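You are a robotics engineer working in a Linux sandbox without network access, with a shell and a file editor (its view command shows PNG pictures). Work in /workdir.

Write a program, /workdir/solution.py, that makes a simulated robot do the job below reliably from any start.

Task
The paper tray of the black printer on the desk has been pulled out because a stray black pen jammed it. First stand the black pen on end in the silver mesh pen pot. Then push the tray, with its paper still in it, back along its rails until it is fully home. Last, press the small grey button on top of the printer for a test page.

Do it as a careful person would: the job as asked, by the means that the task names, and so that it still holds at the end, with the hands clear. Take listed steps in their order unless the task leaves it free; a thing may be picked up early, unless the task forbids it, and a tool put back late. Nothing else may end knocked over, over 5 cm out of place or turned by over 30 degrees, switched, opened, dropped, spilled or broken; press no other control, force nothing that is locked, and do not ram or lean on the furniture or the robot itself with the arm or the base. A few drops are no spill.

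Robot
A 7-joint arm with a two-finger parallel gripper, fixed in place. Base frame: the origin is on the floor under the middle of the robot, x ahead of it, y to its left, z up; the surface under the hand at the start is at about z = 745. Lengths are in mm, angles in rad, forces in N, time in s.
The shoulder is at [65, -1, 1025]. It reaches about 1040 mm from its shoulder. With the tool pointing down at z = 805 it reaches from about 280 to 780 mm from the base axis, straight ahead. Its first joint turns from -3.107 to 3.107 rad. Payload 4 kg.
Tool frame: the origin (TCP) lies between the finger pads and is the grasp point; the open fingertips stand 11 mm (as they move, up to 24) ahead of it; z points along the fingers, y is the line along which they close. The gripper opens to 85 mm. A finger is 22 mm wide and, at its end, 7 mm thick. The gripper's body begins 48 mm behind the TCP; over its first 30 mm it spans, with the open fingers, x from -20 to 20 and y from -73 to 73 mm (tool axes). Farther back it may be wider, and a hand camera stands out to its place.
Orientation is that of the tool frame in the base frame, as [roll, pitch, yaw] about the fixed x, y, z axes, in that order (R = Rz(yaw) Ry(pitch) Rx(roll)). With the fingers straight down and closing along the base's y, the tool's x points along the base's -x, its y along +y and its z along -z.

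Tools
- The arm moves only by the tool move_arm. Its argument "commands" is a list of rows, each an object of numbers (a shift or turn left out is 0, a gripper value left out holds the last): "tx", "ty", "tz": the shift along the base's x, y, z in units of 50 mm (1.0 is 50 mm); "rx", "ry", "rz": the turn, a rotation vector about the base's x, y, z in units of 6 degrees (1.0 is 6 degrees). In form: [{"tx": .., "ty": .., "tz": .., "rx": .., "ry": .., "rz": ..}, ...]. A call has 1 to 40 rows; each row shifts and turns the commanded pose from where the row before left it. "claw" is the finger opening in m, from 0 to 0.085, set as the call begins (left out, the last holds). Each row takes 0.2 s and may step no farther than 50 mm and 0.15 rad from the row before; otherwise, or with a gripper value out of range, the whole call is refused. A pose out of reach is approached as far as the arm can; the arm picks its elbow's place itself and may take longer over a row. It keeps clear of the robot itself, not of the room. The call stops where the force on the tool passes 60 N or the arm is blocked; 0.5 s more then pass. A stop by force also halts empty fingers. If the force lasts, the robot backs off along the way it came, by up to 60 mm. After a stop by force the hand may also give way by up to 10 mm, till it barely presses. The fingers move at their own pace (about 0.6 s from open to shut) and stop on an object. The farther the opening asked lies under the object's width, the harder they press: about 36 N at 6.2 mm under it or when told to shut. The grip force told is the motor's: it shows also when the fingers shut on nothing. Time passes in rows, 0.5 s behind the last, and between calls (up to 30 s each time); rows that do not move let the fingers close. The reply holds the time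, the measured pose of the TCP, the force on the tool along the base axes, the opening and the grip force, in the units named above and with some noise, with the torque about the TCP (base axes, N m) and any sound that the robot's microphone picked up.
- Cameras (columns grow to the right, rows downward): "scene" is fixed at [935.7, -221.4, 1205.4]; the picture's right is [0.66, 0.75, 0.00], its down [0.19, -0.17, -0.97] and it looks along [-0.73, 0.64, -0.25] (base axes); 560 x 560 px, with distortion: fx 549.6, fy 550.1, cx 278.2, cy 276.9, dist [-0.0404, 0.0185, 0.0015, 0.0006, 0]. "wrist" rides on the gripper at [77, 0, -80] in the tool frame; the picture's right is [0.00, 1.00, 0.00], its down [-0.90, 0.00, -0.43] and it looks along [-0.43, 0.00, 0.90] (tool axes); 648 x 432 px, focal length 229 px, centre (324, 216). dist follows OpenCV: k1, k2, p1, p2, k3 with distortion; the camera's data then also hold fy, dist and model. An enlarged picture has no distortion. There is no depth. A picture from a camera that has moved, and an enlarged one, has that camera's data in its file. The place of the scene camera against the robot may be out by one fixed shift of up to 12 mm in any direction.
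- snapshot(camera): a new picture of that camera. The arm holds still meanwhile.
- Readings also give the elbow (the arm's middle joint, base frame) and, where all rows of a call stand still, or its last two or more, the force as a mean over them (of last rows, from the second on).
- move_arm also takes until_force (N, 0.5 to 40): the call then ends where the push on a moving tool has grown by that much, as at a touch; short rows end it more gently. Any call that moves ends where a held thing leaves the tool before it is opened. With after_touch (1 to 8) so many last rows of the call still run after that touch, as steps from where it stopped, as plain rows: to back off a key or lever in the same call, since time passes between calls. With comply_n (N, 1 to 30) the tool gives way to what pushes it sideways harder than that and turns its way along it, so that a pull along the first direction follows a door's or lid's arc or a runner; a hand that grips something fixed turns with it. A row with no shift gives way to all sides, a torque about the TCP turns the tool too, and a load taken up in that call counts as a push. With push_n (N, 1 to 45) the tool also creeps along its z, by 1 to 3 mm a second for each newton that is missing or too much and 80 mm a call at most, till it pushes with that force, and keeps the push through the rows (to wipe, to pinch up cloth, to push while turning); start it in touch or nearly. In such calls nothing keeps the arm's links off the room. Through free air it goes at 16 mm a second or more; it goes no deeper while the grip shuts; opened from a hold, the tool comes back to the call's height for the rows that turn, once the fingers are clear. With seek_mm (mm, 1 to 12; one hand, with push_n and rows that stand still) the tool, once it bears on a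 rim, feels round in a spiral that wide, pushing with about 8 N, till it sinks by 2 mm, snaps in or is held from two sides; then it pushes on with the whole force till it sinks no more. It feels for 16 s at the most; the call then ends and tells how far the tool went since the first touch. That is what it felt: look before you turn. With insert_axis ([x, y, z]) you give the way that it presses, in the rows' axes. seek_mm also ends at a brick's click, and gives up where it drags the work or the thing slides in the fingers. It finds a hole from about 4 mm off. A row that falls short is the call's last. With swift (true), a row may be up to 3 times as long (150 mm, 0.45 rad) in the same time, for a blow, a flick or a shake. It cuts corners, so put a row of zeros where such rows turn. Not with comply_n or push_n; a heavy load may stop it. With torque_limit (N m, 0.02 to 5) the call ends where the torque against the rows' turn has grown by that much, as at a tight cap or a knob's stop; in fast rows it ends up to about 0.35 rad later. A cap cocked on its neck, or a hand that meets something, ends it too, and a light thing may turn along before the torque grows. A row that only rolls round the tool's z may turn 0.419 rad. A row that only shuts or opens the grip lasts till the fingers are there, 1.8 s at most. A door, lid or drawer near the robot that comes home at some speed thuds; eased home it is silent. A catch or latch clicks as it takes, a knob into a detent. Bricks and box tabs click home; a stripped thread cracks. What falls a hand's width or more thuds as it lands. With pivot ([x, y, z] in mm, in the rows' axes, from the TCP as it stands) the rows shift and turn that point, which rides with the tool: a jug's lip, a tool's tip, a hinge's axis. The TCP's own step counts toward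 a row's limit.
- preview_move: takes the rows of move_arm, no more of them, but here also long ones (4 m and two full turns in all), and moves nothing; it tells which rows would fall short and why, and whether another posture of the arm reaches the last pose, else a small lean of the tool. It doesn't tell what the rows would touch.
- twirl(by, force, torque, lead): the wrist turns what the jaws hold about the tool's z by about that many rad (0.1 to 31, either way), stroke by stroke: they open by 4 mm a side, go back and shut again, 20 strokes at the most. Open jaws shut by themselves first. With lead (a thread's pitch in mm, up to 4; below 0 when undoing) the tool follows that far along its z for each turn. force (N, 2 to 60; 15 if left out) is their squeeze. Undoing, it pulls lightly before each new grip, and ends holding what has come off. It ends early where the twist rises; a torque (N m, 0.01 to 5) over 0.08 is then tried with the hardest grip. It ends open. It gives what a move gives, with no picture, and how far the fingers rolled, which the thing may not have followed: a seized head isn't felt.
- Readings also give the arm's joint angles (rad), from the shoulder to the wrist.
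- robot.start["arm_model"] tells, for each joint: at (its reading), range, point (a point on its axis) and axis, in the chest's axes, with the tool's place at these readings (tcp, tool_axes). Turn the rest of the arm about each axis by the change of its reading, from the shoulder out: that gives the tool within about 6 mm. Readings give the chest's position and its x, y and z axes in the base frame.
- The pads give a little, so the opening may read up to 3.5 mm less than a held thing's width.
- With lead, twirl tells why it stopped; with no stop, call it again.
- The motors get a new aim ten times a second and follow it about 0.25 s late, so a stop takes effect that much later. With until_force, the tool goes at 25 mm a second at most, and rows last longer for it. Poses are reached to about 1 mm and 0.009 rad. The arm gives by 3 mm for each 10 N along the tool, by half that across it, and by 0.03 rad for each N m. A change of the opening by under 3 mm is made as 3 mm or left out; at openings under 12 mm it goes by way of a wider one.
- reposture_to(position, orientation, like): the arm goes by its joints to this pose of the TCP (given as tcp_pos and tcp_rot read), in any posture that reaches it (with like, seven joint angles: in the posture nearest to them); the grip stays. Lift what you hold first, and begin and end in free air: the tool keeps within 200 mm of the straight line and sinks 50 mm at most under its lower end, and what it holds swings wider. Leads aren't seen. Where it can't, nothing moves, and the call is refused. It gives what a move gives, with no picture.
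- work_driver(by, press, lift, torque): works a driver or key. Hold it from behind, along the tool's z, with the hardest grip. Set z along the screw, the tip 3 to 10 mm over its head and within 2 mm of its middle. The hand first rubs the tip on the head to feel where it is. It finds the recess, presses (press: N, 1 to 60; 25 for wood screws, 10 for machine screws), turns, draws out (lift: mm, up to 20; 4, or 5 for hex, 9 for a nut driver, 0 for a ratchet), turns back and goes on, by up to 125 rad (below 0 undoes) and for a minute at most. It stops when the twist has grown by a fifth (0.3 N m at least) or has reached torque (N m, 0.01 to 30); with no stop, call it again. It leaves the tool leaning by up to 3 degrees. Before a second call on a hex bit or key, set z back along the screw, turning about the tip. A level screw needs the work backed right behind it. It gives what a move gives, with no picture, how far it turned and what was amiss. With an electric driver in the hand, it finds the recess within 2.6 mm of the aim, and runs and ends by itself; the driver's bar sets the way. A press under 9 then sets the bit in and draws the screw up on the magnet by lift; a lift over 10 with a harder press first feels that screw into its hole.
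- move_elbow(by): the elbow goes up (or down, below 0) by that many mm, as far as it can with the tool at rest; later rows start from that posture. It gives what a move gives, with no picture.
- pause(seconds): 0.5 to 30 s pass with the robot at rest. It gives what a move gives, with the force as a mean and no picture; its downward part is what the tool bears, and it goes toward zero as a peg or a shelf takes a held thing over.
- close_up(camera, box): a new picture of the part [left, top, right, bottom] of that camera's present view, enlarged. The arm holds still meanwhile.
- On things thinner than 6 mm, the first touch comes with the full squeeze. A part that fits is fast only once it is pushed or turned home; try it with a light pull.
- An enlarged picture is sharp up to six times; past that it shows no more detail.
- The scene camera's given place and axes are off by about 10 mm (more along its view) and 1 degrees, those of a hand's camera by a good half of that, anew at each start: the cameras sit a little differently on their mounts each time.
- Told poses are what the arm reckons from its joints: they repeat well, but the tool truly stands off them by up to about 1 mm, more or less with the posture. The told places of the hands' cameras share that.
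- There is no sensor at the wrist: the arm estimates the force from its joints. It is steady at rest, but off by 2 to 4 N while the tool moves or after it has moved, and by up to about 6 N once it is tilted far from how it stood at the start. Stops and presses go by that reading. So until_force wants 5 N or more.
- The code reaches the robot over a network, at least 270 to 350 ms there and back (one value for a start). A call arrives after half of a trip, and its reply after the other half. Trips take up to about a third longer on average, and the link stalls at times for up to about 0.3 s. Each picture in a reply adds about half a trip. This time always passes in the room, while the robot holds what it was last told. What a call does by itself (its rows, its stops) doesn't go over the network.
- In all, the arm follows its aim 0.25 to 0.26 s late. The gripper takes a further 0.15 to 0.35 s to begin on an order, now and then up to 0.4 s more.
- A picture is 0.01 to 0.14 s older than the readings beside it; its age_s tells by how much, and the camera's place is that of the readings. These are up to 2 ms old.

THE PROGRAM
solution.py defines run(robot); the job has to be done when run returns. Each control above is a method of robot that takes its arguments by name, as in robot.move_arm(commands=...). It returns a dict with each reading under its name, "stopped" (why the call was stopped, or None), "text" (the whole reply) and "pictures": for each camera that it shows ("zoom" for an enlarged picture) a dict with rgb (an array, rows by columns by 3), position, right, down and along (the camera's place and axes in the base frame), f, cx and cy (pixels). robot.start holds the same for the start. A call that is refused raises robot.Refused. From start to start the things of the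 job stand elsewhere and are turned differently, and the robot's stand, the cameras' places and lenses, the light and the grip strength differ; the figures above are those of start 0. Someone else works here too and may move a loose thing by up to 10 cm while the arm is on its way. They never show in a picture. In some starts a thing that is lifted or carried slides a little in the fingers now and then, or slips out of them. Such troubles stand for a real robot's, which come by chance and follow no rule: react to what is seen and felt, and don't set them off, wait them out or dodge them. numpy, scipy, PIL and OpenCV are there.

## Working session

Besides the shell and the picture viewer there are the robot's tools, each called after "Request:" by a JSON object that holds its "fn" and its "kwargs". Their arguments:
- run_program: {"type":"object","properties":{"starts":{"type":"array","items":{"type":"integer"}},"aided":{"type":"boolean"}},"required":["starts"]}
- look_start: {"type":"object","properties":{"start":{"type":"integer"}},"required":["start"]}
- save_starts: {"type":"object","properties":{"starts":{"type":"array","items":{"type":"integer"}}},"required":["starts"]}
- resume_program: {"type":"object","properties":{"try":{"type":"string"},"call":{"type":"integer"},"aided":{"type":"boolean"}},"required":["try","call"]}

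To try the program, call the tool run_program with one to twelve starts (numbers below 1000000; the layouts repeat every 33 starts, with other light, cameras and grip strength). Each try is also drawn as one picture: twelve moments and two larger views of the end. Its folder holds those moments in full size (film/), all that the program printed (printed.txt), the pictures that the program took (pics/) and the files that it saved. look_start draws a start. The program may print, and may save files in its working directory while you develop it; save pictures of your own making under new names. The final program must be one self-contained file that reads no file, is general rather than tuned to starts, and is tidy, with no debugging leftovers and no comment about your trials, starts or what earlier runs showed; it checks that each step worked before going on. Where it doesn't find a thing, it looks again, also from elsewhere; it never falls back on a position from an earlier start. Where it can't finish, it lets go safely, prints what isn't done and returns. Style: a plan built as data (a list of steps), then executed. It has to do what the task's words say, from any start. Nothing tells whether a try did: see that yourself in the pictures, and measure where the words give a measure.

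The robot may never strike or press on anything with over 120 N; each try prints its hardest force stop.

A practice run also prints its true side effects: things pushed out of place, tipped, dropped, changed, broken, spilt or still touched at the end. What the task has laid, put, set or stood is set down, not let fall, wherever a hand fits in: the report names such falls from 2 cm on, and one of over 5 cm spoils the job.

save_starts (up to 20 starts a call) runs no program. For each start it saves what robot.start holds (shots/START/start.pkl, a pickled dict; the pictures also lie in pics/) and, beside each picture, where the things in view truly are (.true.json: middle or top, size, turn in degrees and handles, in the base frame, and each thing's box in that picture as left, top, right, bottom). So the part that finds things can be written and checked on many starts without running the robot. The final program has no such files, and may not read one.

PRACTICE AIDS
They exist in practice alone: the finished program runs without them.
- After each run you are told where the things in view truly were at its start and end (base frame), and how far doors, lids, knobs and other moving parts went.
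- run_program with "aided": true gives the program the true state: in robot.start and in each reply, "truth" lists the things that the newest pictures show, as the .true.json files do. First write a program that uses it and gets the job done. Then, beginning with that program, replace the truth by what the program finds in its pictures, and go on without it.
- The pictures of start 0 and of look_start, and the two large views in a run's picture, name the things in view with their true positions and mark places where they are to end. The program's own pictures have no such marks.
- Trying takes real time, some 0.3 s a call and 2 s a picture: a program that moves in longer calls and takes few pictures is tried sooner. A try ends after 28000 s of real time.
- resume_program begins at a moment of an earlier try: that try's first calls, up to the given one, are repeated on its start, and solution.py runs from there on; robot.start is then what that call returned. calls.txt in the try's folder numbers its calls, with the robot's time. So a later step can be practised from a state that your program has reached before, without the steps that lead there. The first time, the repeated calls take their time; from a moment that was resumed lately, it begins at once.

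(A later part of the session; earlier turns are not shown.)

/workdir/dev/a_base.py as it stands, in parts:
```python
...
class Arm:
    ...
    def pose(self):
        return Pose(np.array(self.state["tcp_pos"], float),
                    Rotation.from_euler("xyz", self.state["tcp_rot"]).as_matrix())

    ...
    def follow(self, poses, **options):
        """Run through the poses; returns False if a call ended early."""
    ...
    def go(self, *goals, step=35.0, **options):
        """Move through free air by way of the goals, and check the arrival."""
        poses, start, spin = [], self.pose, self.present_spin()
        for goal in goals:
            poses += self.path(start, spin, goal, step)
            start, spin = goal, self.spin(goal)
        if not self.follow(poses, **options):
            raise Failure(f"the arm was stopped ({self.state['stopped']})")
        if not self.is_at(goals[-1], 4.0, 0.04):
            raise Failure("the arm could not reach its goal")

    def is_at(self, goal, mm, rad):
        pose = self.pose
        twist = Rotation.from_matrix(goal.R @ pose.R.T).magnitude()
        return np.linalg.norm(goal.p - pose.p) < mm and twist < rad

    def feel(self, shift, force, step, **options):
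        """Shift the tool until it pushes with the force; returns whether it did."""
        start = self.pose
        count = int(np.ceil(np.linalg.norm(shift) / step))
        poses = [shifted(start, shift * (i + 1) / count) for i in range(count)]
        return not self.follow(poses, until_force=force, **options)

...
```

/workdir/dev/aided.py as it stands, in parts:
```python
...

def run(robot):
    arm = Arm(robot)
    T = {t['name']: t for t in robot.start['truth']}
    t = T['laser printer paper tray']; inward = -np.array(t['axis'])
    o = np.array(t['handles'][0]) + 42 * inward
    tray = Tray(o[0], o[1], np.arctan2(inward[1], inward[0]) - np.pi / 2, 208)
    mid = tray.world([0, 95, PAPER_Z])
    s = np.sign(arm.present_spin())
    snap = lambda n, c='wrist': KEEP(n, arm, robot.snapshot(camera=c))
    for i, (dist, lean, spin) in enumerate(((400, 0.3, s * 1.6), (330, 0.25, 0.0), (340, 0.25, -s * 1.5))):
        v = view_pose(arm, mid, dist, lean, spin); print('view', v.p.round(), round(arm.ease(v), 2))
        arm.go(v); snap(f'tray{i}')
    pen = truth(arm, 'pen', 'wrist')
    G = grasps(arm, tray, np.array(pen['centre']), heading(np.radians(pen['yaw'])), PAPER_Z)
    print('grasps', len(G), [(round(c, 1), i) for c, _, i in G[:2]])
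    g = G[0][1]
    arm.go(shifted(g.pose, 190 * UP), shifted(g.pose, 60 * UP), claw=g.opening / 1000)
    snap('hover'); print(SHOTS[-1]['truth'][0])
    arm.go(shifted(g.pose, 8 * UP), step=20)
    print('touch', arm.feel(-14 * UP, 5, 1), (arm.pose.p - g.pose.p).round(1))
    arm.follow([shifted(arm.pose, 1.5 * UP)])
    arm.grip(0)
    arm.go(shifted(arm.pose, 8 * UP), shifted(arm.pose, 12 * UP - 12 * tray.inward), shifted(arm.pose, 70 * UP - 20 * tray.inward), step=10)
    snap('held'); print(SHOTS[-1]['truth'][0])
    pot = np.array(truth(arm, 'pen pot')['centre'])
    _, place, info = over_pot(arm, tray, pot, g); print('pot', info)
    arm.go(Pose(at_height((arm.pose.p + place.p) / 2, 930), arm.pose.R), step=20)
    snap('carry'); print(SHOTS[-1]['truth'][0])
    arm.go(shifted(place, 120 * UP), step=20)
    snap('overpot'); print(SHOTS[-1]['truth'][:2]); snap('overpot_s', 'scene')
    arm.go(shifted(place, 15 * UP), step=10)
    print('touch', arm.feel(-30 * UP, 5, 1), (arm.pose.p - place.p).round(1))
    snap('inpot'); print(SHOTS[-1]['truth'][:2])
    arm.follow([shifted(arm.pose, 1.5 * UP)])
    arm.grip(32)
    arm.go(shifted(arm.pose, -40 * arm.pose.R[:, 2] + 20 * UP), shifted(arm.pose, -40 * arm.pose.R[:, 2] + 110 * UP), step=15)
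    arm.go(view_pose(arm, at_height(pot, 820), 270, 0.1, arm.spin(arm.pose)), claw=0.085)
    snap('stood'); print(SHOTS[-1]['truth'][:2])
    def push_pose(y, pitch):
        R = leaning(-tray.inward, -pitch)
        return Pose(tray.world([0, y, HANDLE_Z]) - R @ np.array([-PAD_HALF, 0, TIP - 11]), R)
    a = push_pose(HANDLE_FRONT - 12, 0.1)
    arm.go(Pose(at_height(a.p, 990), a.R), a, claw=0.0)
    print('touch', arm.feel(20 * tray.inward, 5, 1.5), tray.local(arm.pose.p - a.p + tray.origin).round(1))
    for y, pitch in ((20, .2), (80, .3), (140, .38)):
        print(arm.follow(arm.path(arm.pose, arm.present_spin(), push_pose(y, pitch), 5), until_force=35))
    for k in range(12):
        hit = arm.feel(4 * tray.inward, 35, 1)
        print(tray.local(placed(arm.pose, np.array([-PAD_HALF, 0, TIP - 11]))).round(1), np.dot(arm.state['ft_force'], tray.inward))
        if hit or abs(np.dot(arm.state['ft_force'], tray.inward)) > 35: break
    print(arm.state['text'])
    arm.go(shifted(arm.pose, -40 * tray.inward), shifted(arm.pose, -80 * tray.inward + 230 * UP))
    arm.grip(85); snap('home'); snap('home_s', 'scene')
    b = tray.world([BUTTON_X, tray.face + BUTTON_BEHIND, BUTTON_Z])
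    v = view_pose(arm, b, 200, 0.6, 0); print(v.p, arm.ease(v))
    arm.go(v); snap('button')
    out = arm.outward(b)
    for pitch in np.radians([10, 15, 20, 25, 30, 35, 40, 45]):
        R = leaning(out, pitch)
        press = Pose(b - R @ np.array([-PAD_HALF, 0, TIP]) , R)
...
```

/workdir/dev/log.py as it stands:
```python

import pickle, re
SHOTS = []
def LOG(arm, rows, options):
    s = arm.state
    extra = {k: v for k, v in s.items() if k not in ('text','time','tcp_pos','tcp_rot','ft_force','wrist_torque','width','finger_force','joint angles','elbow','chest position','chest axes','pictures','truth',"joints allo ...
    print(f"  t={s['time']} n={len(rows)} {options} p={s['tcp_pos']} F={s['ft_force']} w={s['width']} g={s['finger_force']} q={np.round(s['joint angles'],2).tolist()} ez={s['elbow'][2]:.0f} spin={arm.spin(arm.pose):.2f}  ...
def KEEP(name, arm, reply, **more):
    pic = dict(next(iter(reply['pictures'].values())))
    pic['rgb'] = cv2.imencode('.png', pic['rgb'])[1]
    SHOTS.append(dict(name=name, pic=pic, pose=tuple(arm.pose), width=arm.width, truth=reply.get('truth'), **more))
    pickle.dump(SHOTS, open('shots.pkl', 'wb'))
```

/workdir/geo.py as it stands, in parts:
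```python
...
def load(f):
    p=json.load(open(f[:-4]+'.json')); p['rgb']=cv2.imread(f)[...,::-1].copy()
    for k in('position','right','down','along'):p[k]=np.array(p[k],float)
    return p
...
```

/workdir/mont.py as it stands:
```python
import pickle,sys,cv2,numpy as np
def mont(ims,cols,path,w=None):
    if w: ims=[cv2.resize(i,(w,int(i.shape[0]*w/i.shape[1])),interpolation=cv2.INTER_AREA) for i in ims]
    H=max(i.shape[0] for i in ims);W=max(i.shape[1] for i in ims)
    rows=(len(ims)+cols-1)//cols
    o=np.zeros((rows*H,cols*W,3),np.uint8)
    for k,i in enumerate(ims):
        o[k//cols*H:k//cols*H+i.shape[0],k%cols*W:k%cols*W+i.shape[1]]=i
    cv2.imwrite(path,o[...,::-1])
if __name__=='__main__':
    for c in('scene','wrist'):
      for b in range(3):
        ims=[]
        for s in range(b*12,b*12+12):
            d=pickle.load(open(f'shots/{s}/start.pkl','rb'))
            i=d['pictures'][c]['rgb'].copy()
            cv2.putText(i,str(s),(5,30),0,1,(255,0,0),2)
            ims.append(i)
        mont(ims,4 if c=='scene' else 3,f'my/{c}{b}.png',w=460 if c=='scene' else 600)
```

Request:
{"fn": "run_program", "kwargs": {"starts": [0], "aided": true}}

```text
start 0: the program crashed; ended at 101 s after 47 calls; force stops 0; side effects: none; picture: runs/004_start0/film.png
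truly, at the start (base frame, mm): pen middle [455.0, 566.0, 787.0], turned -11.0 degrees; pen pot middle [450.0, 200.0, 794.0], turned 90.0 degrees; laser printer paper tray middle [490.0, 571.0, 774.0], slid to 220.0 (shut 0.0, open 246.0); laser printer print button middle [333.0, 725.0, 964.0], slid to -0.0 (shut 0.0, open 3.0); invoice middle [50.0, 420.0, 746.0], turned 170.0 degrees
truly, at the end (base frame, mm): pen middle [441.0, 220.0, 816.0], turned -63.0 degrees; pen pot middle [450.0, 200.0, 794.0], turned 90.0 degrees; laser printer paper tray middle [490.0, 791.0, 774.0], slid to 0.0 (shut 0.0, open 246.0); laser printer print button middle [333.0, 725.0, 964.0], slid to -0.0 (shut 0.0, open 3.0); laser printer middle [490.0, 845.0, 852.0], turned 0.0 degrees; tape dispenser middle [200.0, 610.0, 781.0], turned 170.0 degrees; stapler arm middle [178.0, 751.0, 786.0], turned to -0.0 degrees (shut 0.0, open 9.0)
truly, parts that move: laser printer paper tray slides from 0 (shut) to 246 (open) mm: 220 at the start, -0 to 220 on the way, 0 at the end; laser printer print button slides from 0 (shut) to 3 (open) mm: -0 at the start, -0 to -0 on the way, -0 at the end; stapler arm turns from 0 (shut) to 9 (open) degrees: -0 at the start, -0 to -0 on the way, -0 at the end
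-0.8, -4.4, -0.5] w=0.0 g=26.1 q=[1.09, 1.16, 0.64, 0.92, -1.0, 1.04, -1.97] ez=1190 spin=-2.25 {}
[ -0.8 163.8 785.5] -4.4
  t=89.9 n=4 {'until_force': 35} p=[489.4, 623.4, 793.3] F=[-0.1, -5.2, -0.1] w=0.0 g=26.0 q=[1.09, 1.17, 0.64, 0.9, -1.0, 1.05, -1.99] ez=1187 spin=-2.26 {}
[-6.000e-01  1.675e+02  7.854e+02] -5.2
  t=91.5 n=4 {'until_force': 35} p=[489.3, 627.2, 793.4] F=[-1.2, -4.3, 0.6] w=0.0 g=25.9 q=[1.09, 1.17, 0.65, 0.88, -1.0, 1.06, -2.0] ez=1184 spin=-2.27 {}
[-7.000e-01  1.713e+02  7.855e+02] -4.3
  t=93.1 n=4 {'until_force': 35} p=[489.5, 629.9, 793.2] F=[-2.0, -8.5, 0.0] w=0.0 g=25.8 q=[1.09, 1.18, 0.65, 0.86, -0.99, 1.07, -2.02] ez=1181 spin=-2.28 {}
[-5.000e-01  1.740e+02  7.852e+02] -8.5
  t=94.7 n=4 {'until_force': 35} p=[490.2, 630.3, 792.0] F=[-2.8, -11.2, 0.3] w=0.0 g=25.9 q=[1.09, 1.19, 0.65, 0.84, -0.99, 1.08, -2.03] ez=1178 spin=-2.29 {}
[2.000e-01 1.743e+02 7.840e+02] -11.2
  t=96.3 n=4 {'until_force': 35} p=[490.9, 630.9, 790.5] F=[-3.9, -15.8, 0.4] w=0.0 g=25.5 q=[1.09, 1.2, 0.65, 0.83, -0.98, 1.08, -2.04] ez=1175 spin=-2.30 {}
[  0.9 174.9 782.4] -15.8
  t=97.9 n=4 {'until_force': 35} p=[491.8, 631.6, 789.4] F=[-5.4, -21.0, 1.8] w=0.0 g=25.9 q=[1.09, 1.2, 0.65, 0.81, -0.98, 1.09, -2.05] ez=1172 spin=-2.31 {}
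[  1.8 175.5 781.2] -21.0
time: 97.9
tcp_pos: [491.8, 631.6, 789.4]
tcp_rot: [3.135, 0.369, -1.579]
ft_force: [-5.4, -21.0, 1.8]
wrist_torque: [-0.14, -0.26, 0.13]
width: 0.0
finger_force: 25.9
joint angles: [1.086, 1.204, 0.654, 0.812, -0.979, 1.091, -2.053]
elbow: [250.0, 345.1, 1172.1]
joints allow a turn about the tool's z of: [1.047, -5.585]
chest position: [-0.0, -0.3, 1024.9]
chest axes: [[1.0, 0.0, 0.0001], [0.0, 1.0, 0.0005], [-0.0001, -0.0005, 1.0]]
  t=100.7 n=9 {} p=[489.5, 563.6, 1024.3] F=[-0.3, -0.2, 1.8] w=0.0 g=29.1 q=[1.05, 0.86, 0.74, 0.79, -0.87, 1.43, -2.11] ez=1295 spin=-2.33 {}
Traceback (most recent call last):
  File "solution.py", line 384, in run
    arm.go(shifted(arm.pose, -40 * tray.inward), shifted(arm.pose, -80 * tray.inward + 230 * UP))
    ~~~~~~^^^^^^^^^^^^^^^^^^^^^^^^^^^^^^^^^^^^^^^^^^^^^^^^^^^^^^^^^^^^^^^^^^^^^^^^^^^^^^^^^^^^^^^
  File "solution.py", line 246, in go
    raise Failure("the arm could not reach its goal")
<run_path>.Failure: the arm could not reach its goal
```

```bash
cd /workdir; cut -c1-330 runs/004_start0/printed.txt | head -48
```

```text
view [ 456.  473. 1084.] 1.0
  t=3.4 n=10 {} p=[454.5, 473.2, 1084.6] F=[0.1, 0.1, -0.9] w=85.3 g=0.1 q=[0.98, 0.52, 0.21, 1.08, -0.14, 1.25, 1.67] ez=1389 spin=1.59 {}
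view [ 431.  488. 1012.] 1.0
  t=8.1 n=17 {} p=[431.2, 488.6, 1010.7] F=[-0.2, 0.4, 0.4] w=85.3 g=0.0 q=[1.22, 0.61, 0.55, 1.23, -0.37, 1.14, 0.25] ez=1369 spin=-0.00 {}
view [ 420.  533. 1029.] 1.0
  t=13.3 n=16 {} p=[420.5, 532.6, 1029.6] F=[-0.3, -0.8, 0.3] w=85.3 g=0.0 q=[1.36, 0.73, 0.84, 1.05, -0.59, 1.32, -1.15] ez=1336 spin=-1.50 {}
grasps 160 [(np.float64(0.1), (1, 35, 0, 45, 28, 1.0, np.float64(15.1), np.float64(23.0))), (np.float64(0.5), (1, 25, 0, 45, 28, 1.0, np.float64(18.7), np.float64(27.3)))]
  t=17.6 n=11 {'claw': 0.028} p=[406.5, 575.7, 868.9] F=[0.2, 1.7, -0.9] w=27.6 g=0.0 q=[1.68, 1.14, 1.0, 1.06, -0.3, 1.08, -1.24] ez=1197 spin=-1.78 {}
{'name': 'pen', 'centre': [455.0, 566.0, 787.0], 'size': [142.0, 12.0, 10.0], 'yaw': -11.0, 'tilt': 0, 'foot_top_z': [782.0, 792.0]}
  t=19.5 n=3 {} p=[406.9, 575.6, 816.0] F=[-0.7, 0.4, -0.2] w=27.6 g=0.0 q=[1.67, 1.21, 0.96, 1.09, -0.32, 1.0, -1.27] ez=1170 spin=-1.85 {}
  t=22.7 n=14 {'until_force': 5} p=[406.3, 575.7, 807.8] F=[-1.6, 1.1, 1.8] w=27.6 g=0.0 q=[1.67, 1.22, 0.96, 1.09, -0.32, 0.98, -1.27] ez=1166 spin=-1.86 {'stopped': "stopped in row 12: the force on the tool changed by as much as was asked; the commanded pose now lies on the row's line, as far along as the tool got", 'stopped i
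touch True [ 0.1  0.2 -0.7]
  t=23.7 n=1 {} p=[406.2, 575.5, 809.0] F=[-0.9, 0.9, 0.6] w=27.6 g=0.2 q=[1.67, 1.22, 0.96, 1.09, -0.32, 0.98, -1.27] ez=1167 spin=-1.86 {}
  t=25.9 n=0 {'claw': 0} p=[406.2, 575.6, 809.2] F=[-0.9, 1.0, 0.7] w=12.0 g=36.1 q=[1.67, 1.22, 0.96, 1.09, -0.32, 0.98, -1.27] ez=1167 spin=-1.85 {'mean force': [-0.9, 0.94, 0.61]}
  t=28.5 n=9 {} p=[406.7, 556.1, 879.9] F=[-0.2, 1.8, -2.7] w=12.0 g=35.8 q=[1.69, 1.08, 0.98, 1.15, -0.27, 1.03, -1.22] ez=1218 spin=-1.79 {}
{'name': 'pen', 'centre': [456.0, 546.0, 858.0], 'size': [142.0, 12.0, 10.0], 'yaw': -11.0, 'tilt': 0, 'foot_top_z': [853.0, 863.0]}
pot (np.float64(290.0), 1.0, np.float64(238.96062460577616), np.float64(3.8999333638108737))
  t=32.4 n=10 {} p=[428.4, 377.5, 929.2] F=[-0.7, 1.6, 0.0] w=12.0 g=35.3 q=[1.8, 0.76, 1.09, 1.76, -0.17, 0.68, -1.02] ez=1327 spin=-1.86 {}
{'name': 'pen', 'centre': [477.0, 368.0, 907.0], 'size': [142.0, 12.0, 10.0], 'yaw': -11.0, 'tilt': 0, 'foot_top_z': [902.0, 913.0]}
  t=41.3 n=38 {} p=[451.6, 199.3, 990.2] F=[-0.9, 0.3, -1.3] w=12.0 g=36.1 q=[0.45, 0.6, 0.73, 1.68, -0.99, 1.64, -0.67] ez=1370 spin=-0.90 {}
[{'name': 'pen', 'centre': [448.0, 212.0, 938.0], 'size': [142.0, 12.0, 10.0], 'yaw': -69.0, 'tilt': 80, 'foot_top_z': [867.0, 1009.0]}, {'name': 'pen pot', 'centre': [450.0, 200.0, 794.0], 'size': [80.0, 80.0, 98.0], 'yaw': 90.0, 'tilt': 0, 'foot_top_z': [745.0, 843.0]}]
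  t=45.2 n=11 {} p=[450.5, 198.7, 886.5] F=[-0.8, -0.4, 1.4] w=12.0 g=35.5 q=[0.43, 0.77, 0.69, 1.79, -1.09, 1.5, -0.44] ez=1323 spin=-0.69 {}
  t=50.1 n=30 {'until_force': 5} p=[450.1, 199.3, 870.9] F=[-0.4, -0.7, 1.0] w=12.0 g=35.7 q=[0.41, 0.8, 0.67, 1.8, -1.11, 1.48, -0.41] ez=1314 spin=-0.65 {'stopped': "stopped in row 20: the force on the tool changed by as much as was asked; the commanded pose now lies on the row's line, as far along as the tool got", 'stopped i
touch True [ 0.  -0.5 -0.7]
[{'name': 'pen', 'centre': [447.0, 211.0, 819.0], 'size': [142.0, 12.0, 10.0], 'yaw': -67.0, 'tilt': 80, 'foot_top_z': [748.0, 890.0]}, {'name': 'pen pot', 'centre': [450.0, 200.0, 794.0], 'size': [80.0, 80.0, 98.0], 'yaw': 90.0, 'tilt': 0, 'foot_top_z': [745.0, 843.0]}]
  t=51.6 n=1 {} p=[450.4, 199.3, 872.1] F=[0.1, -1.0, -0.3] w=12.0 g=35.8 q=[0.41, 0.8, 0.68, 1.8, -1.1, 1.48, -0.41] ez=1315 spin=-0.66 {}
  t=53.5 n=0 {'claw': 32} p=[450.4, 199.3, 872.1] F=[0.2, -1.0, -0.2] w=32.1 g=0.1 q=[0.41, 0.8, 0.68, 1.8, -1.1, 1.48, -0.41] ez=1315 spin=-0.66 {'mean force': [0.13, -0.99, -0.23]}
  t=56.4 n=10 {} p=[459.9, 171.8, 1010.7] F=[-0.3, -1.2, -1.2] w=32.1 g=0.2 q=[0.4, 0.59, 0.75, 1.62, -0.95, 1.71, -0.66] ez=1373 spin=-0.90 {}
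  t=59.8 n=13 {'claw': 0.085} p=[391.7, 207.6, 1003.3] F=[1.5, -1.2, -0.1] w=85.3 g=0.2 q=[1.2, 0.2, 0.76, 1.83, -0.16, 1.06, -0.72] ez=1436 spin=-0.91 {}
[{'name': 'pen', 'centre': [441.0, 220.0, 816.0], 'size': [142.0, 12.0, 10.0], 'yaw': -63.0, 'tilt': 71, 'foot_top_z': [748.0, 885.0]}, {'name': 'pen pot', 'centre': [450.0, 200.0, 794.0], 'size': [80.0, 80.0, 98.0], 'yaw': 90.0, 'tilt': 0, 'foot_top_z': [745.0, 843.0]}]
  t=65.4 n=21 {'claw': 0.0} p=[489.8, 398.8, 795.5] F=[0.3, -0.1, 0.0] w=0.0 g=29.1 q=[1.09, 0.96, 0.74, 1.4, -0.81, 1.04, -1.73] ez=1263 spin=-2.21 {}
  t=68.9 n=14 {'until_force': 5} p=[490.2, 414.4, 795.8] F=[0.6, -1.7, -0.2] w=0.0 g=29.3 q=[1.11, 0.98, 0.76, 1.35, -0.83, 1.07, -1.76] ez=1254 spin=-2.23 {'stopped': "stopped in row 13: the force on the tool changed by as much as was asked; the commanded pose now lies on the row's line, as far along as the tool got", 'stopped 
touch True [ 0.2 14.1 -1. ]
  t=72.3 n=13 {'until_force': 35} p=[490.2, 477.0, 795.8] F=[0.3, -3.9, 0.3] w=0.0 g=26.0 q=[1.11, 1.02, 0.71, 1.25, -0.88, 1.05, -1.81] ez=1243 spin=-2.23 {}
True
  t=75.5 n=12 {'until_force': 35} p=[490.6, 536.7, 794.4] F=[-0.1, -5.1, -0.2] w=0.0 g=25.9 q=[1.09, 1.06, 0.66, 1.15, -0.95, 1.03, -1.85] ez=1228 spin=-2.20 {}
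True
  t=78.7 n=12 {'until_force': 35} p=[489.1, 596.0, 793.1] F=[-0.2, -5.0, -1.0] w=0.0 g=28.7 q=[1.09, 1.12, 0.64, 1.02, -1.02, 1.01, -1.9] ez=1206 spin=-2.20 {}
True
  t=80.3 n=4 {'until_force': 35} p=[489.2, 599.1, 793.1] F=[-0.5, -3.6, -0.3] w=0.0 g=25.9 q=[1.09, 1.12, 0.64, 1.01, -1.01, 1.02, -1.91] ez=1204 spin=-2.21 {}
[ -0.8 143.2 785.2] -3.6
  t=81.9 n=4 {'until_force': 35} p=[489.0, 603.6, 793.2] F=[-0.2, -5.1, 0.8] w=0.0 g=25.6 q=[1.09, 1.13, 0.64, 0.99, -1.01, 1.02, -1.92] ez=1201 spin=-2.22 {}
[ -1.  147.7 785.3] -5.1
  t=83.5 n=4 {'until_force': 35} p=[489.4, 607.7, 793.6] F=[-0.1, -4.7, -0.3] w=0.0 g=25.6 q=[1.09, 1.14, 0.64, 0.97, -1.01, 1.03, -1.93] ez=1198 spin=-2.23 {}
[-6.000e-01  1.518e+02  7.857e+02] -4.7
  t=85.1 n=4 {'until_force': 35} p=[489.0, 611.5, 793.5] F=[-0.7, -3.7, -0.3] w=0.0 g=25.9 q=[1.09, 1.14, 0.64, 0.96, -1.01, 1.03, -1.95] ez=1195 spin=-2.24 {}
[ -1.  155.6 785.6] -3.7
  t=86.7 n=4 {'until_force': 35} p=[489.3, 616.0, 793.6] F=[0.4, -4.4, -0.4] w=0.0 g=26.1 q=[1.09, 1.15, 0.64, 0.93, -1.0, 1.04, -1.96] ez=1192 spin=-2.25 {}
```

View /workdir/runs/004_start0/film.png

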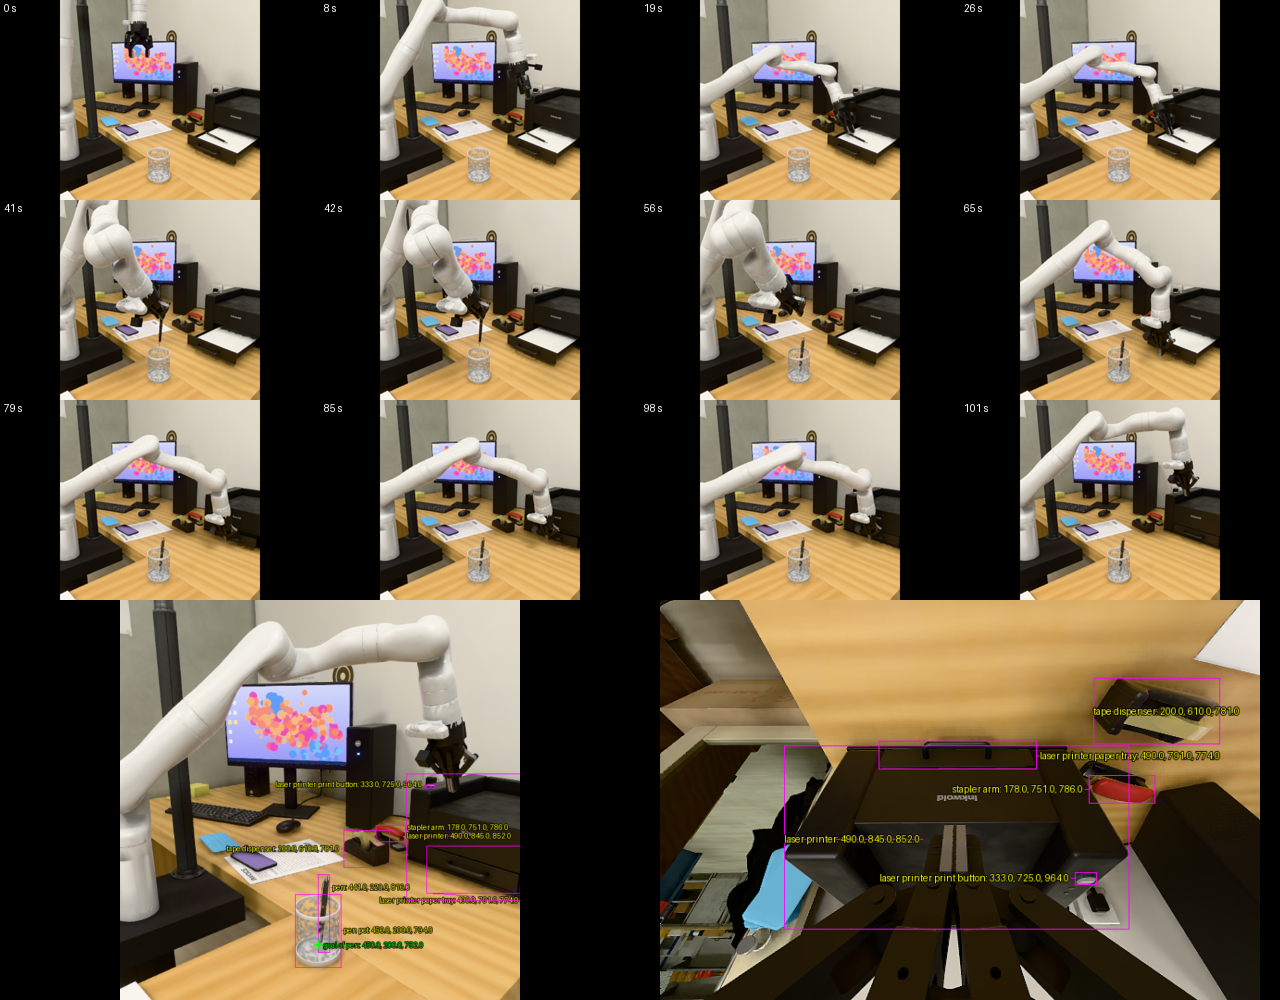

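```bash
cd /workdir; cat > shots.py <<'E'
import pickle,sys,cv2,glob
from mont import mont
def shots(run):
    S=pickle.load(open(run+'/shots.pkl','rb'))
    for s in S: s['pic']['rgb']=cv2.imdecode(s['pic']['rgb'],1)
    return S
if __name__=='__main__':
    cols,w,names=int(sys.argv[1]),int(sys.argv[2]),sys.argv[3].split(',')
    ims=[]
    for r in sys.argv[4:]:
        for k,s in enumerate(shots(r)):
            if names==['all'] or s['name'] in names or str(k) in names:
                i=s['pic']['rgb'].copy();cv2.putText(i,r.split('/')[-1]+' %d '%k+s['name'],(5,22),0,.7,(255,0,0),2);ims.append(i)
    mont(ims,cols,'my/a.png',w or None)
E
python3 shots.py 3 600 tray0,tray1,tray2,hover,held,carry,overpot,inpot,stood runs/004_start0
```

```text
(no output)
```

View /workdir/my/a.png

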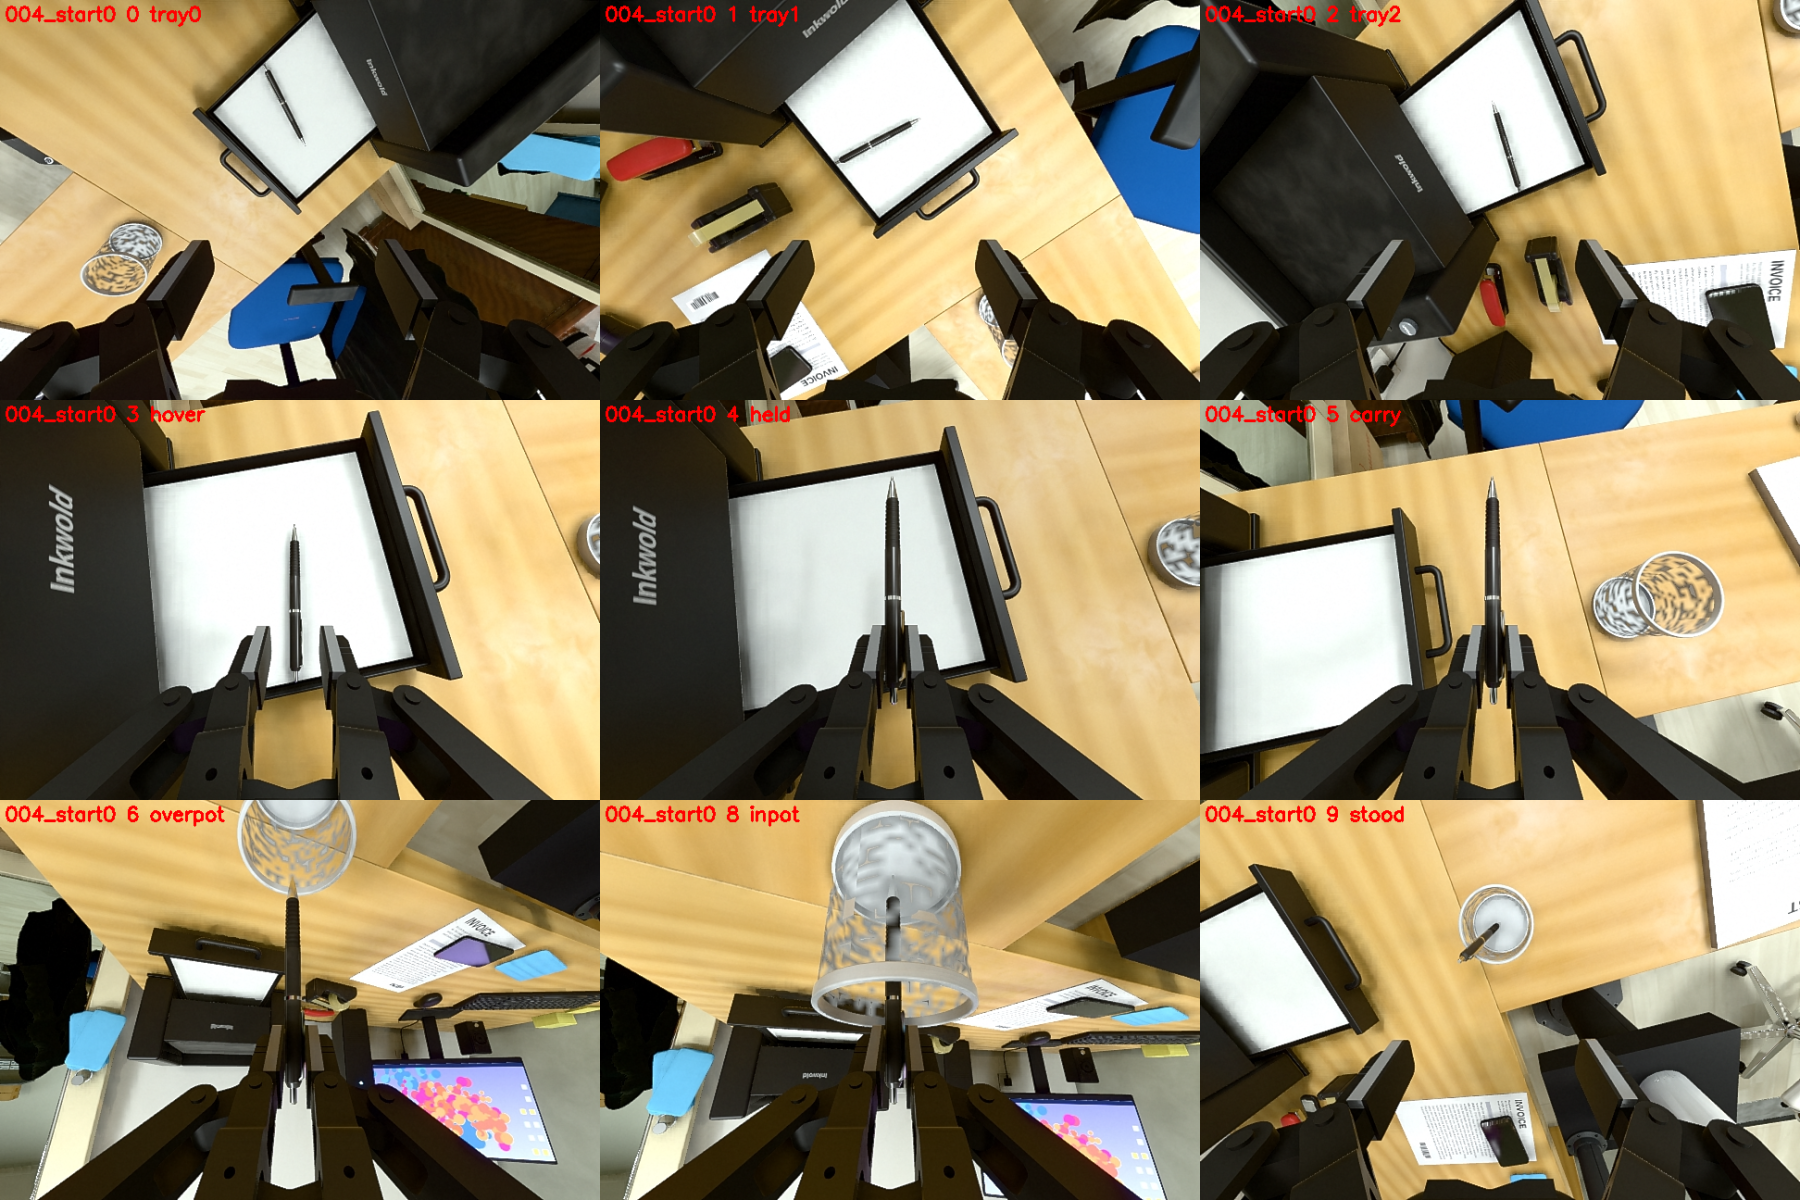

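```bash
cd /workdir; python3 - <<'E'
s=open('dev/a_base.py').read()
s=s.replace('''        if not self.is_at(goals[-1], 4.0, 0.04):
''','''        if not self.is_at(goals[-1], 1.5, 0.015):
            self.follow([goals[-1]])
        if not self.is_at(goals[-1], 4.0, 0.04):
''')
open('dev/a_base.py','w').write(s)
s=open('dev/log.py').read()
s=s.replace("and v is not None}","and v is not None}\n    extra = {k: str(v)[:60] for k, v in extra.items() if k not in ('mean force',) and not k.startswith('stopped i')}")
s=s.replace("    pickle.dump(","""    for t in reply.get('truth') or []:
        if t['name'] == 'pen': print('#', name, 'pen', t['centre'], t['yaw'], t['tilt'], 'in tool', ((t['centre'] - arm.pose.p) @ arm.pose.R).round(1), 'w', arm.width)
        if t['name'] == 'pen pot': print('#', name, 'pot', t['centre'])
    pickle.dump(""")
open('dev/log.py','w').write(s)
s=open('dev/aided.py').read()
s=s.replace("; print(SHOTS[-1]['truth'][0])","").replace("; print(SHOTS[-1]['truth'][:2])","")
s=s.replace("(140, .38)","(165, .38)").replace("    print(arm.state['text'])\n","")
s=s.replace("def run(robot):","def run(robot):\n    try: run2(robot)\n    except Exception as e: print('ERR', repr(e))\n    print('.' * 2500)\ndef run2(robot):")
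s=s.replace("print('.' * 2500)","pass")
s=s.replace("for k in range(12):\n        hit = arm.feel(4","for k in range(6):\n        hit = arm.feel(4")
open('dev/aided.py','w').write(s)
E
cat >> dev/log.py <<'E'
_F = open('log.txt', 'w')
_print = print
def print(*a):
    _print(*a, file=_F, flush=True)
E
cat dev/a_base.py dev/log.py dev/aided.py > solution.py
```

```text
(no output)
```

Request:
{"fn": "run_program", "kwargs": {"starts": [1,2,3,4,5,6,7,8], "aided": true}}

```text
start 1: the program ran to its end; ended at 130 s after 68 calls; force stops 0; side effects: none; picture: runs/005_start1/film.png
truly, at the start (base frame, mm): pen middle [425.0, 581.0, 787.0], turned 165.0 degrees; pen pot middle [350.0, 200.0, 794.0], turned 90.0 degrees; laser printer paper tray middle [390.0, 571.0, 774.0], slid to 220.0 (shut 0.0, open 246.0); laser printer print button middle [233.0, 725.0, 964.0], slid to -0.0 (shut 0.0, open 3.0)
truly, at the end (base frame, mm): pen middle [333.0, 217.0, 818.0], turned 135.0 degrees; pen pot middle [350.0, 200.0, 794.0], turned 90.0 degrees; laser printer paper tray middle [390.0, 791.0, 774.0], slid to 0.0 (shut 0.0, open 246.0); laser printer print button middle [233.0, 725.0, 964.0], slid to -0.0 (shut 0.0, open 3.0); tape dispenser middle [100.0, 610.0, 781.0], turned 170.0 degrees; stapler arm middle [79.0, 750.0, 786.0], turned to -0.0 degrees (shut 0.0, open 9.0); computer power button middle [-82.0, 767.0, 1055.0], slid to -0.0 (shut 0.0, open 3.0); laser printer middle [390.0, 845.0, 852.0], turned 0.0 degrees; stapler middle [80.0, 750.0, 761.0], turned 160.0 degrees; stack of paper middle [390.0, 841.0, 776.0], turned 0.0 degrees; invoice middle [-50.0, 420.0, 746.0], turned 170.0 degrees; computer middle [-120.0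, 885.0, 928.0], turned 18.0 degrees
truly, parts that move: laser printer paper tray slides from 0 (shut) to 246 (open) mm: 220 at the start, -0 to 220 on the way, 0 at the end; laser printer print button slides from 0 (shut) to 3 (open) mm: -0 at the start, -0 to 3 on the way, -0 at the end; stapler arm turns from 0 (shut) to 9 (open) degrees: -0 at the start, -0 to -0 on the way, -0 at the end; computer power button slides from 0 (shut) to 3 (open) mm: -0 at the start, -0 to -0 on the way, -0 at the end

start 2: the program ran to its end; ended at 140 s after 68 calls; force stops 0; side effects: none; picture: runs/005_start2/film.png
truly, at the start (base frame, mm): pen middle [385.0, 541.0, 787.0], turned -58.0 degrees; pen pot middle [350.0, 200.0, 794.0], turned 90.0 degrees; laser printer paper tray middle [390.0, 571.0, 774.0], slid to 220.0 (shut 0.0, open 246.0); laser printer print button middle [233.0, 725.0, 964.0], slid to -0.0 (shut 0.0, open 3.0)
truly, at the end (base frame, mm): pen middle [358.0, 177.0, 818.0], turned -68.0 degrees; pen pot middle [350.0, 200.0, 794.0], turned 90.0 degrees; laser printer paper tray middle [390.0, 791.0, 774.0], slid to 0.0 (shut 0.0, open 246.0); laser printer print button middle [233.0, 725.0, 964.0], slid to -0.0 (shut 0.0, open 3.0); tape dispenser middle [100.0, 610.0, 781.0], turned 170.0 degrees; stapler arm middle [79.0, 750.0, 786.0], turned to -0.0 degrees (shut 0.0, open 9.0); computer power button middle [-82.0, 767.0, 1055.0], slid to -0.0 (shut 0.0, open 3.0); stapler middle [80.0, 750.0, 761.0], turned 160.0 degrees; laser printer middle [390.0, 845.0, 852.0], turned 0.0 degrees; invoice middle [-50.0, 420.0, 746.0], turned 170.0 degrees; computer middle [-120.0, 885.0, 928.0], turned 18.0 degrees
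truly, parts that move: laser printer paper tray slides from 0 (shut) to 246 (open) mm: 220 at the start, -0 to 220 on the way, 0 at the end; laser printer print button slides from 0 (shut) to 3 (open) mm: -0 at the start, -0 to 3 on the way, -0 at the end; stapler arm turns from 0 (shut) to 9 (open) degrees: -0 at the start, -0 to -0 on the way, -0 at the end; computer power button slides from 0 (shut) to 3 (open) mm: -0 at the start, -0 to -0 on the way, -0 at the end

start 3: the program ran to its end; ended at 138 s after 67 calls; force stops 0; side effects: none; picture: runs/005_start3/film.png
truly, at the start (base frame, mm): pen middle [360.0, 592.0, 787.0], turned -79.0 degrees; pen pot middle [350.0, 200.0, 794.0], turned 90.0 degrees; laser printer paper tray middle [390.0, 571.0, 774.0], slid to 220.0 (shut 0.0, open 246.0); laser printer print button middle [233.0, 725.0, 964.0], slid to -0.0 (shut 0.0, open 3.0); tape dispenser middle [100.0, 610.0, 781.0], turned 170.0 degrees; invoice middle [-50.0, 420.0, 746.0], turned 170.0 degrees
truly, at the end (base frame, mm): pen pot middle [350.0, 200.0, 794.0], turned 90.0 degrees; laser printer paper tray middle [390.0, 791.0, 774.0], slid to 0.0 (shut 0.0, open 246.0); laser printer print button middle [233.0, 725.0, 964.0], slid to -0.0 (shut 0.0, open 3.0); tape dispenser middle [100.0, 610.0, 781.0], turned 170.0 degrees; stapler arm middle [78.0, 751.0, 786.0], turned to -0.0 degrees (shut 0.0, open 9.0); computer power button middle [-82.0, 767.0, 1055.0], slid to -0.0 (shut 0.0, open 3.0); stapler middle [80.0, 750.0, 761.0], turned 160.0 degrees; laser printer middle [390.0, 845.0, 852.0], turned 0.0 degrees; invoice middle [-50.0, 420.0, 746.0], turned 170.0 degrees; computer middle [-120.0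, 885.0, 928.0], turned 18.0 degrees
truly, parts that move: laser printer paper tray slides from 0 (shut) to 246 (open) mm: 220 at the start, -0 to 220 on the way, 0 at the end; laser printer print button slides from 0 (shut) to 3 (open) mm: -0 at the start, -0 to 3 on the way, -0 at the end; stapler arm turns from 0 (shut) to 9 (open) degrees: -0 at the start, -0 to -0 on the way, -0 at the end; computer power button slides from 0 (shut) to 3 (open) mm: -0 at the start, -0 to -0 on the way, -0 at the end

start 4: the program ran to its end; ended at 134 s after 67 calls; force stops 0; side effects: none; picture: runs/005_start4/film.png
truly, at the start (base frame, mm): pen middle [422.0, 567.0, 787.0], turned -27.0 degrees; pen pot middle [350.0, 250.0, 794.0], turned 90.0 degrees; laser printer paper tray middle [390.0, 621.0, 774.0], slid to 220.0 (shut 0.0, open 246.0); laser printer print button middle [233.0, 775.0, 964.0], slid to -0.0 (shut 0.0, open 3.0); invoice middle [-50.0, 470.0, 746.0], turned 170.0 degrees; mobile phone middle [-95.0, 392.0, 751.0], turned 90.0 degrees
truly, at the end (base frame, mm): pen middle [336.0, 267.0, 816.0], turned -51.0 degrees; pen pot middle [350.0, 250.0, 794.0], turned 90.0 degrees; laser printer paper tray middle [390.0, 841.0, 774.0], slid to 0.0 (shut 0.0, open 246.0); laser printer print button middle [233.0, 775.0, 964.0], slid to -0.0 (shut 0.0, open 3.0); tape dispenser middle [100.0, 660.0, 781.0], turned 170.0 degrees; stapler arm middle [78.0, 801.0, 786.0], turned to -0.0 degrees (shut 0.0, open 9.0); laser printer middle [390.0, 895.0, 852.0], turned 0.0 degrees; stapler middle [80.0, 800.0, 761.0], turned 160.0 degrees; invoice middle [-50.0, 470.0, 746.0], turned 170.0 degrees; computer middle [-120.0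, 935.0, 928.0], turned 18.0 degrees
truly, parts that move: laser printer paper tray slides from 0 (shut) to 246 (open) mm: 220 at the start, -0 to 220 on the way, 0 at the end; laser printer print button slides from 0 (shut) to 3 (open) mm: -0 at the start, -0 to 3 on the way, -0 at the end; stapler arm turns from 0 (shut) to 9 (open) degrees: -0 at the start, -0 to -0 on the way, -0 at the end

start 5: the program ran to its end; ended at 145 s after 68 calls; force stops 0; side effects: none; picture: runs/005_start5/film.png
truly, at the start (base frame, mm): pen middle [580.0, -360.0, 787.0], turned -3.0 degrees; pen pot middle [200.0, -350.0, 794.0], turned 0.0 degrees; laser printer paper tray middle [571.0, -390.0, 774.0], slid to 220.0 (shut 0.0, open 246.0); laser printer print button middle [725.0, -233.0, 964.0], slid to -0.0 (shut 0.0, open 3.0); invoice middle [420.0, 50.0, 746.0], turned 80.0 degrees; mobile phone middle [342.0, 95.0, 751.0], turned 0.0 degrees; computer power button middle [767.0, 82.0, 1055.0], slid to -0.0 (shut 0.0, open 3.0); tape dispenser middle [610.0, -100.0, 781.0], turned 80.0 degrees
truly, at the end (base frame, mm): pen pot middle [200.0, -350.0, 794.0], turned 0.0 degrees; laser printer paper tray middle [791.0, -390.0, 774.0], slid to 0.0 (shut 0.0, open 246.0); laser printer print button middle [725.0, -233.0, 964.0], slid to -0.0 (shut 0.0, open 3.0); tape dispenser middle [610.0, -100.0, 781.0], turned 80.0 degrees; stapler arm middle [750.0, -79.0, 786.0], turned to -0.0 degrees (shut 0.0, open 9.0); stapler middle [750.0, -80.0, 761.0], turned 70.0 degrees; laser printer middle [845.0, -390.0, 852.0], turned -90.0 degrees; computer middle [885.0, 120.0, 928.0], turned -72.0 degrees; invoice middle [420.0, 50.0,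 746.0], turned 80.0 degrees; computer plug middle [1028.0, -50.0, 905.0], turned -90.0 degrees
truly, parts that move: laser printer paper tray slides from 0 (shut) to 246 (open) mm: 220 at the start, -0 to 220 on the way, 0 at the end; laser printer print button slides from 0 (shut) to 3 (open) mm: -0 at the start, -0 to 3 on the way, -0 at the end; computer power button slides from 0 (shut) to 3 (open) mm: -0 at the start, -0 to -0 on the way, -0 at the end; stapler arm turns from 0 (shut) to 9 (open) degrees: -0 at the start, -0 to -0 on the way, -0 at the end

start 6: the program ran to its end; ended at 134 s after 66 calls; force stops 0; side effects: none; picture: runs/005_start6/film.png
truly, at the start (base frame, mm): pen middle [536.0, -404.0, 787.0], turned -50.0 degrees; pen pot middle [200.0, -400.0, 794.0], turned 0.0 degrees; laser printer paper tray middle [571.0, -440.0, 774.0], slid to 220.0 (shut 0.0, open 246.0); laser printer print button middle [725.0, -283.0, 964.0], slid to -0.0 (shut 0.0, open 3.0)
truly, at the end (base frame, mm): pen middle [223.0, -399.0, 816.0], turned -179.0 degrees; pen pot middle [200.0, -400.0, 794.0], turned 0.0 degrees; laser printer paper tray middle [791.0, -440.0, 774.0], slid to 0.0 (shut 0.0, open 246.0); laser printer print button middle [725.0, -283.0, 964.0], slid to -0.0 (shut 0.0, open 3.0); tape dispenser middle [610.0, -150.0, 781.0], turned 80.0 degrees; stapler arm middle [750.0, -129.0, 786.0], turned to -0.0 degrees (shut 0.0, open 9.0); computer power button middle [767.0, 32.0, 1055.0], slid to -0.0 (shut 0.0, open 3.0); stapler middle [750.0, -130.0, 761.0], turned 70.0 degrees; laser printer middle [845.0, -440.0, 852.0], turned -90.0 degrees; computer middle [885.0, 70.0, 928.0], turned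 -72.0 degrees; laser printer plug middle [1028.0, -195.0, 905.0], turned -90.0 degrees; invoice middle [420.0, 0.0, 746.0], turned 80.0 degrees; computer plug middle [1028.0, -100.0, 905.0], turned -90.0 degrees
truly, parts that move: laser printer paper tray slides from 0 (shut) to 246 (open) mm: 220 at the start, -0 to 220 on the way, 0 at the end; laser printer print button slides from 0 (shut) to 3 (open) mm: -0 at the start, -0 to 3 on the way, -0 at the end; stapler arm turns from 0 (shut) to 9 (open) degrees: -0 at the start, -0 to -0 on the way, -0 at the end; computer power button slides from 0 (shut) to 3 (open) mm: -0 at the start, -0 to -0 on the way, -0 at the end

start 7: the program ran to its end; ended at 136 s after 67 calls; force stops 0; side effects: none; picture: runs/005_start7/film.png
truly, at the start (base frame, mm): pen middle [555.0, -414.0, 787.0], turned -102.0 degrees; pen pot middle [200.0, -350.0, 794.0], turned 0.0 degrees; laser printer paper tray middle [571.0, -390.0, 774.0], slid to 220.0 (shut 0.0, open 246.0); laser printer print button middle [725.0, -233.0, 964.0], slid to -0.0 (shut 0.0, open 3.0)
truly, at the end (base frame, mm): pen middle [218.0, -336.0, 816.0], turned -139.0 degrees; pen pot middle [200.0, -350.0, 794.0], turned 0.0 degrees; laser printer paper tray middle [791.0, -390.0, 774.0], slid to 0.0 (shut 0.0, open 246.0); laser printer print button middle [725.0, -233.0, 964.0], slid to -0.0 (shut 0.0, open 3.0); tape dispenser middle [610.0, -100.0, 781.0], turned 80.0 degrees; stapler arm middle [750.0, -79.0, 786.0], turned to -0.0 degrees (shut 0.0, open 9.0); computer power button middle [767.0, 82.0, 1055.0], slid to -0.0 (shut 0.0, open 3.0); stapler middle [750.0, -80.0, 761.0], turned 70.0 degrees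; laser printer middle [845.0, -390.0, 852.0], turned -90.0 degrees; laser printer plug middle [1028.0, -145.0, 905.0], turned -90.0 degrees; computer middle [885.0, 120.0, 928.0], turned -72.0 degrees; invoice middle [420.0, 50.0, 746.0], turned 80.0 degrees; computer plug middle [1028.0, -50.0, 905.0], turned -90.0 degrees
truly, parts that move: laser printer paper tray slides from 0 (shut) to 246 (open) mm: 220 at the start, -0 to 220 on the way, 0 at the end; laser printer print button slides from 0 (shut) to 3 (open) mm: -0 at the start, -0 to 3 on the way, -0 at the end; stapler arm turns from 0 (shut) to 9 (open) degrees: -0 at the start, -0 to -0 on the way, -0 at the end; computer power button slides from 0 (shut) to 3 (open) mm: -0 at the start, -0 to -0 on the way, -0 at the end

start 8: the program ran to its end; ended at 129 s after 67 calls; force stops 0; side effects: none; picture: runs/005_start8/film.png
truly, at the start (base frame, mm): pen middle [611.0, -369.0, 787.0], turned -8.0 degrees; pen pot middle [200.0, -350.0, 794.0], turned 0.0 degrees; laser printer paper tray middle [571.0, -390.0, 774.0], slid to 220.0 (shut 0.0, open 246.0); laser printer print button middle [725.0, -233.0, 964.0], slid to -0.0 (shut 0.0, open 3.0)
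truly, at the end (base frame, mm): pen middle [178.0, -354.0, 817.0], turned 14.0 degrees; pen pot middle [200.0, -350.0, 794.0], turned 0.0 degrees; laser printer paper tray middle [791.0, -390.0, 774.0], slid to 0.0 (shut 0.0, open 246.0); laser printer print button middle [725.0, -233.0, 964.0], slid to -0.0 (shut 0.0, open 3.0); tape dispenser middle [610.0, -100.0, 781.0], turned 80.0 degrees; stapler arm middle [750.0, -79.0, 786.0], turned to -0.0 degrees (shut 0.0, open 9.0); computer power button middle [767.0, 82.0, 1055.0], slid to -0.0 (shut 0.0, open 3.0); stapler middle [750.0, -80.0, 761.0], turned 70.0 degrees; laser printer middle [845.0, -390.0, 852.0], turned -90.0 degrees; laser printer plug middle [1028.0, -145.0, 905.0], turned -90.0 degrees; computer middle [885.0, 120.0, 928.0], turned -72.0 degrees; invoice middle [420.0, 50.0, 746.0], turned 80.0 degrees; computer plug middle [1028.0, -50.0, 905.0], turned -90.0 degrees
truly, parts that move: laser printer paper tray slides from 0 (shut) to 246 (open) mm: 220 at the start, -0 to 220 on the way, 0 at the end; laser printer print button slides from 0 (shut) to 3 (open) mm: -0 at the start, -0 to 3 on the way, -0 at the end; stapler arm turns from 0 (shut) to 9 (open) degrees: -0 at the start, -0 to -0 on the way, -0 at the end; computer power button slides from 0 (shut) to 3 (open) mm: -0 at the start, -0 to -0 on the way, -0 at the end
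```

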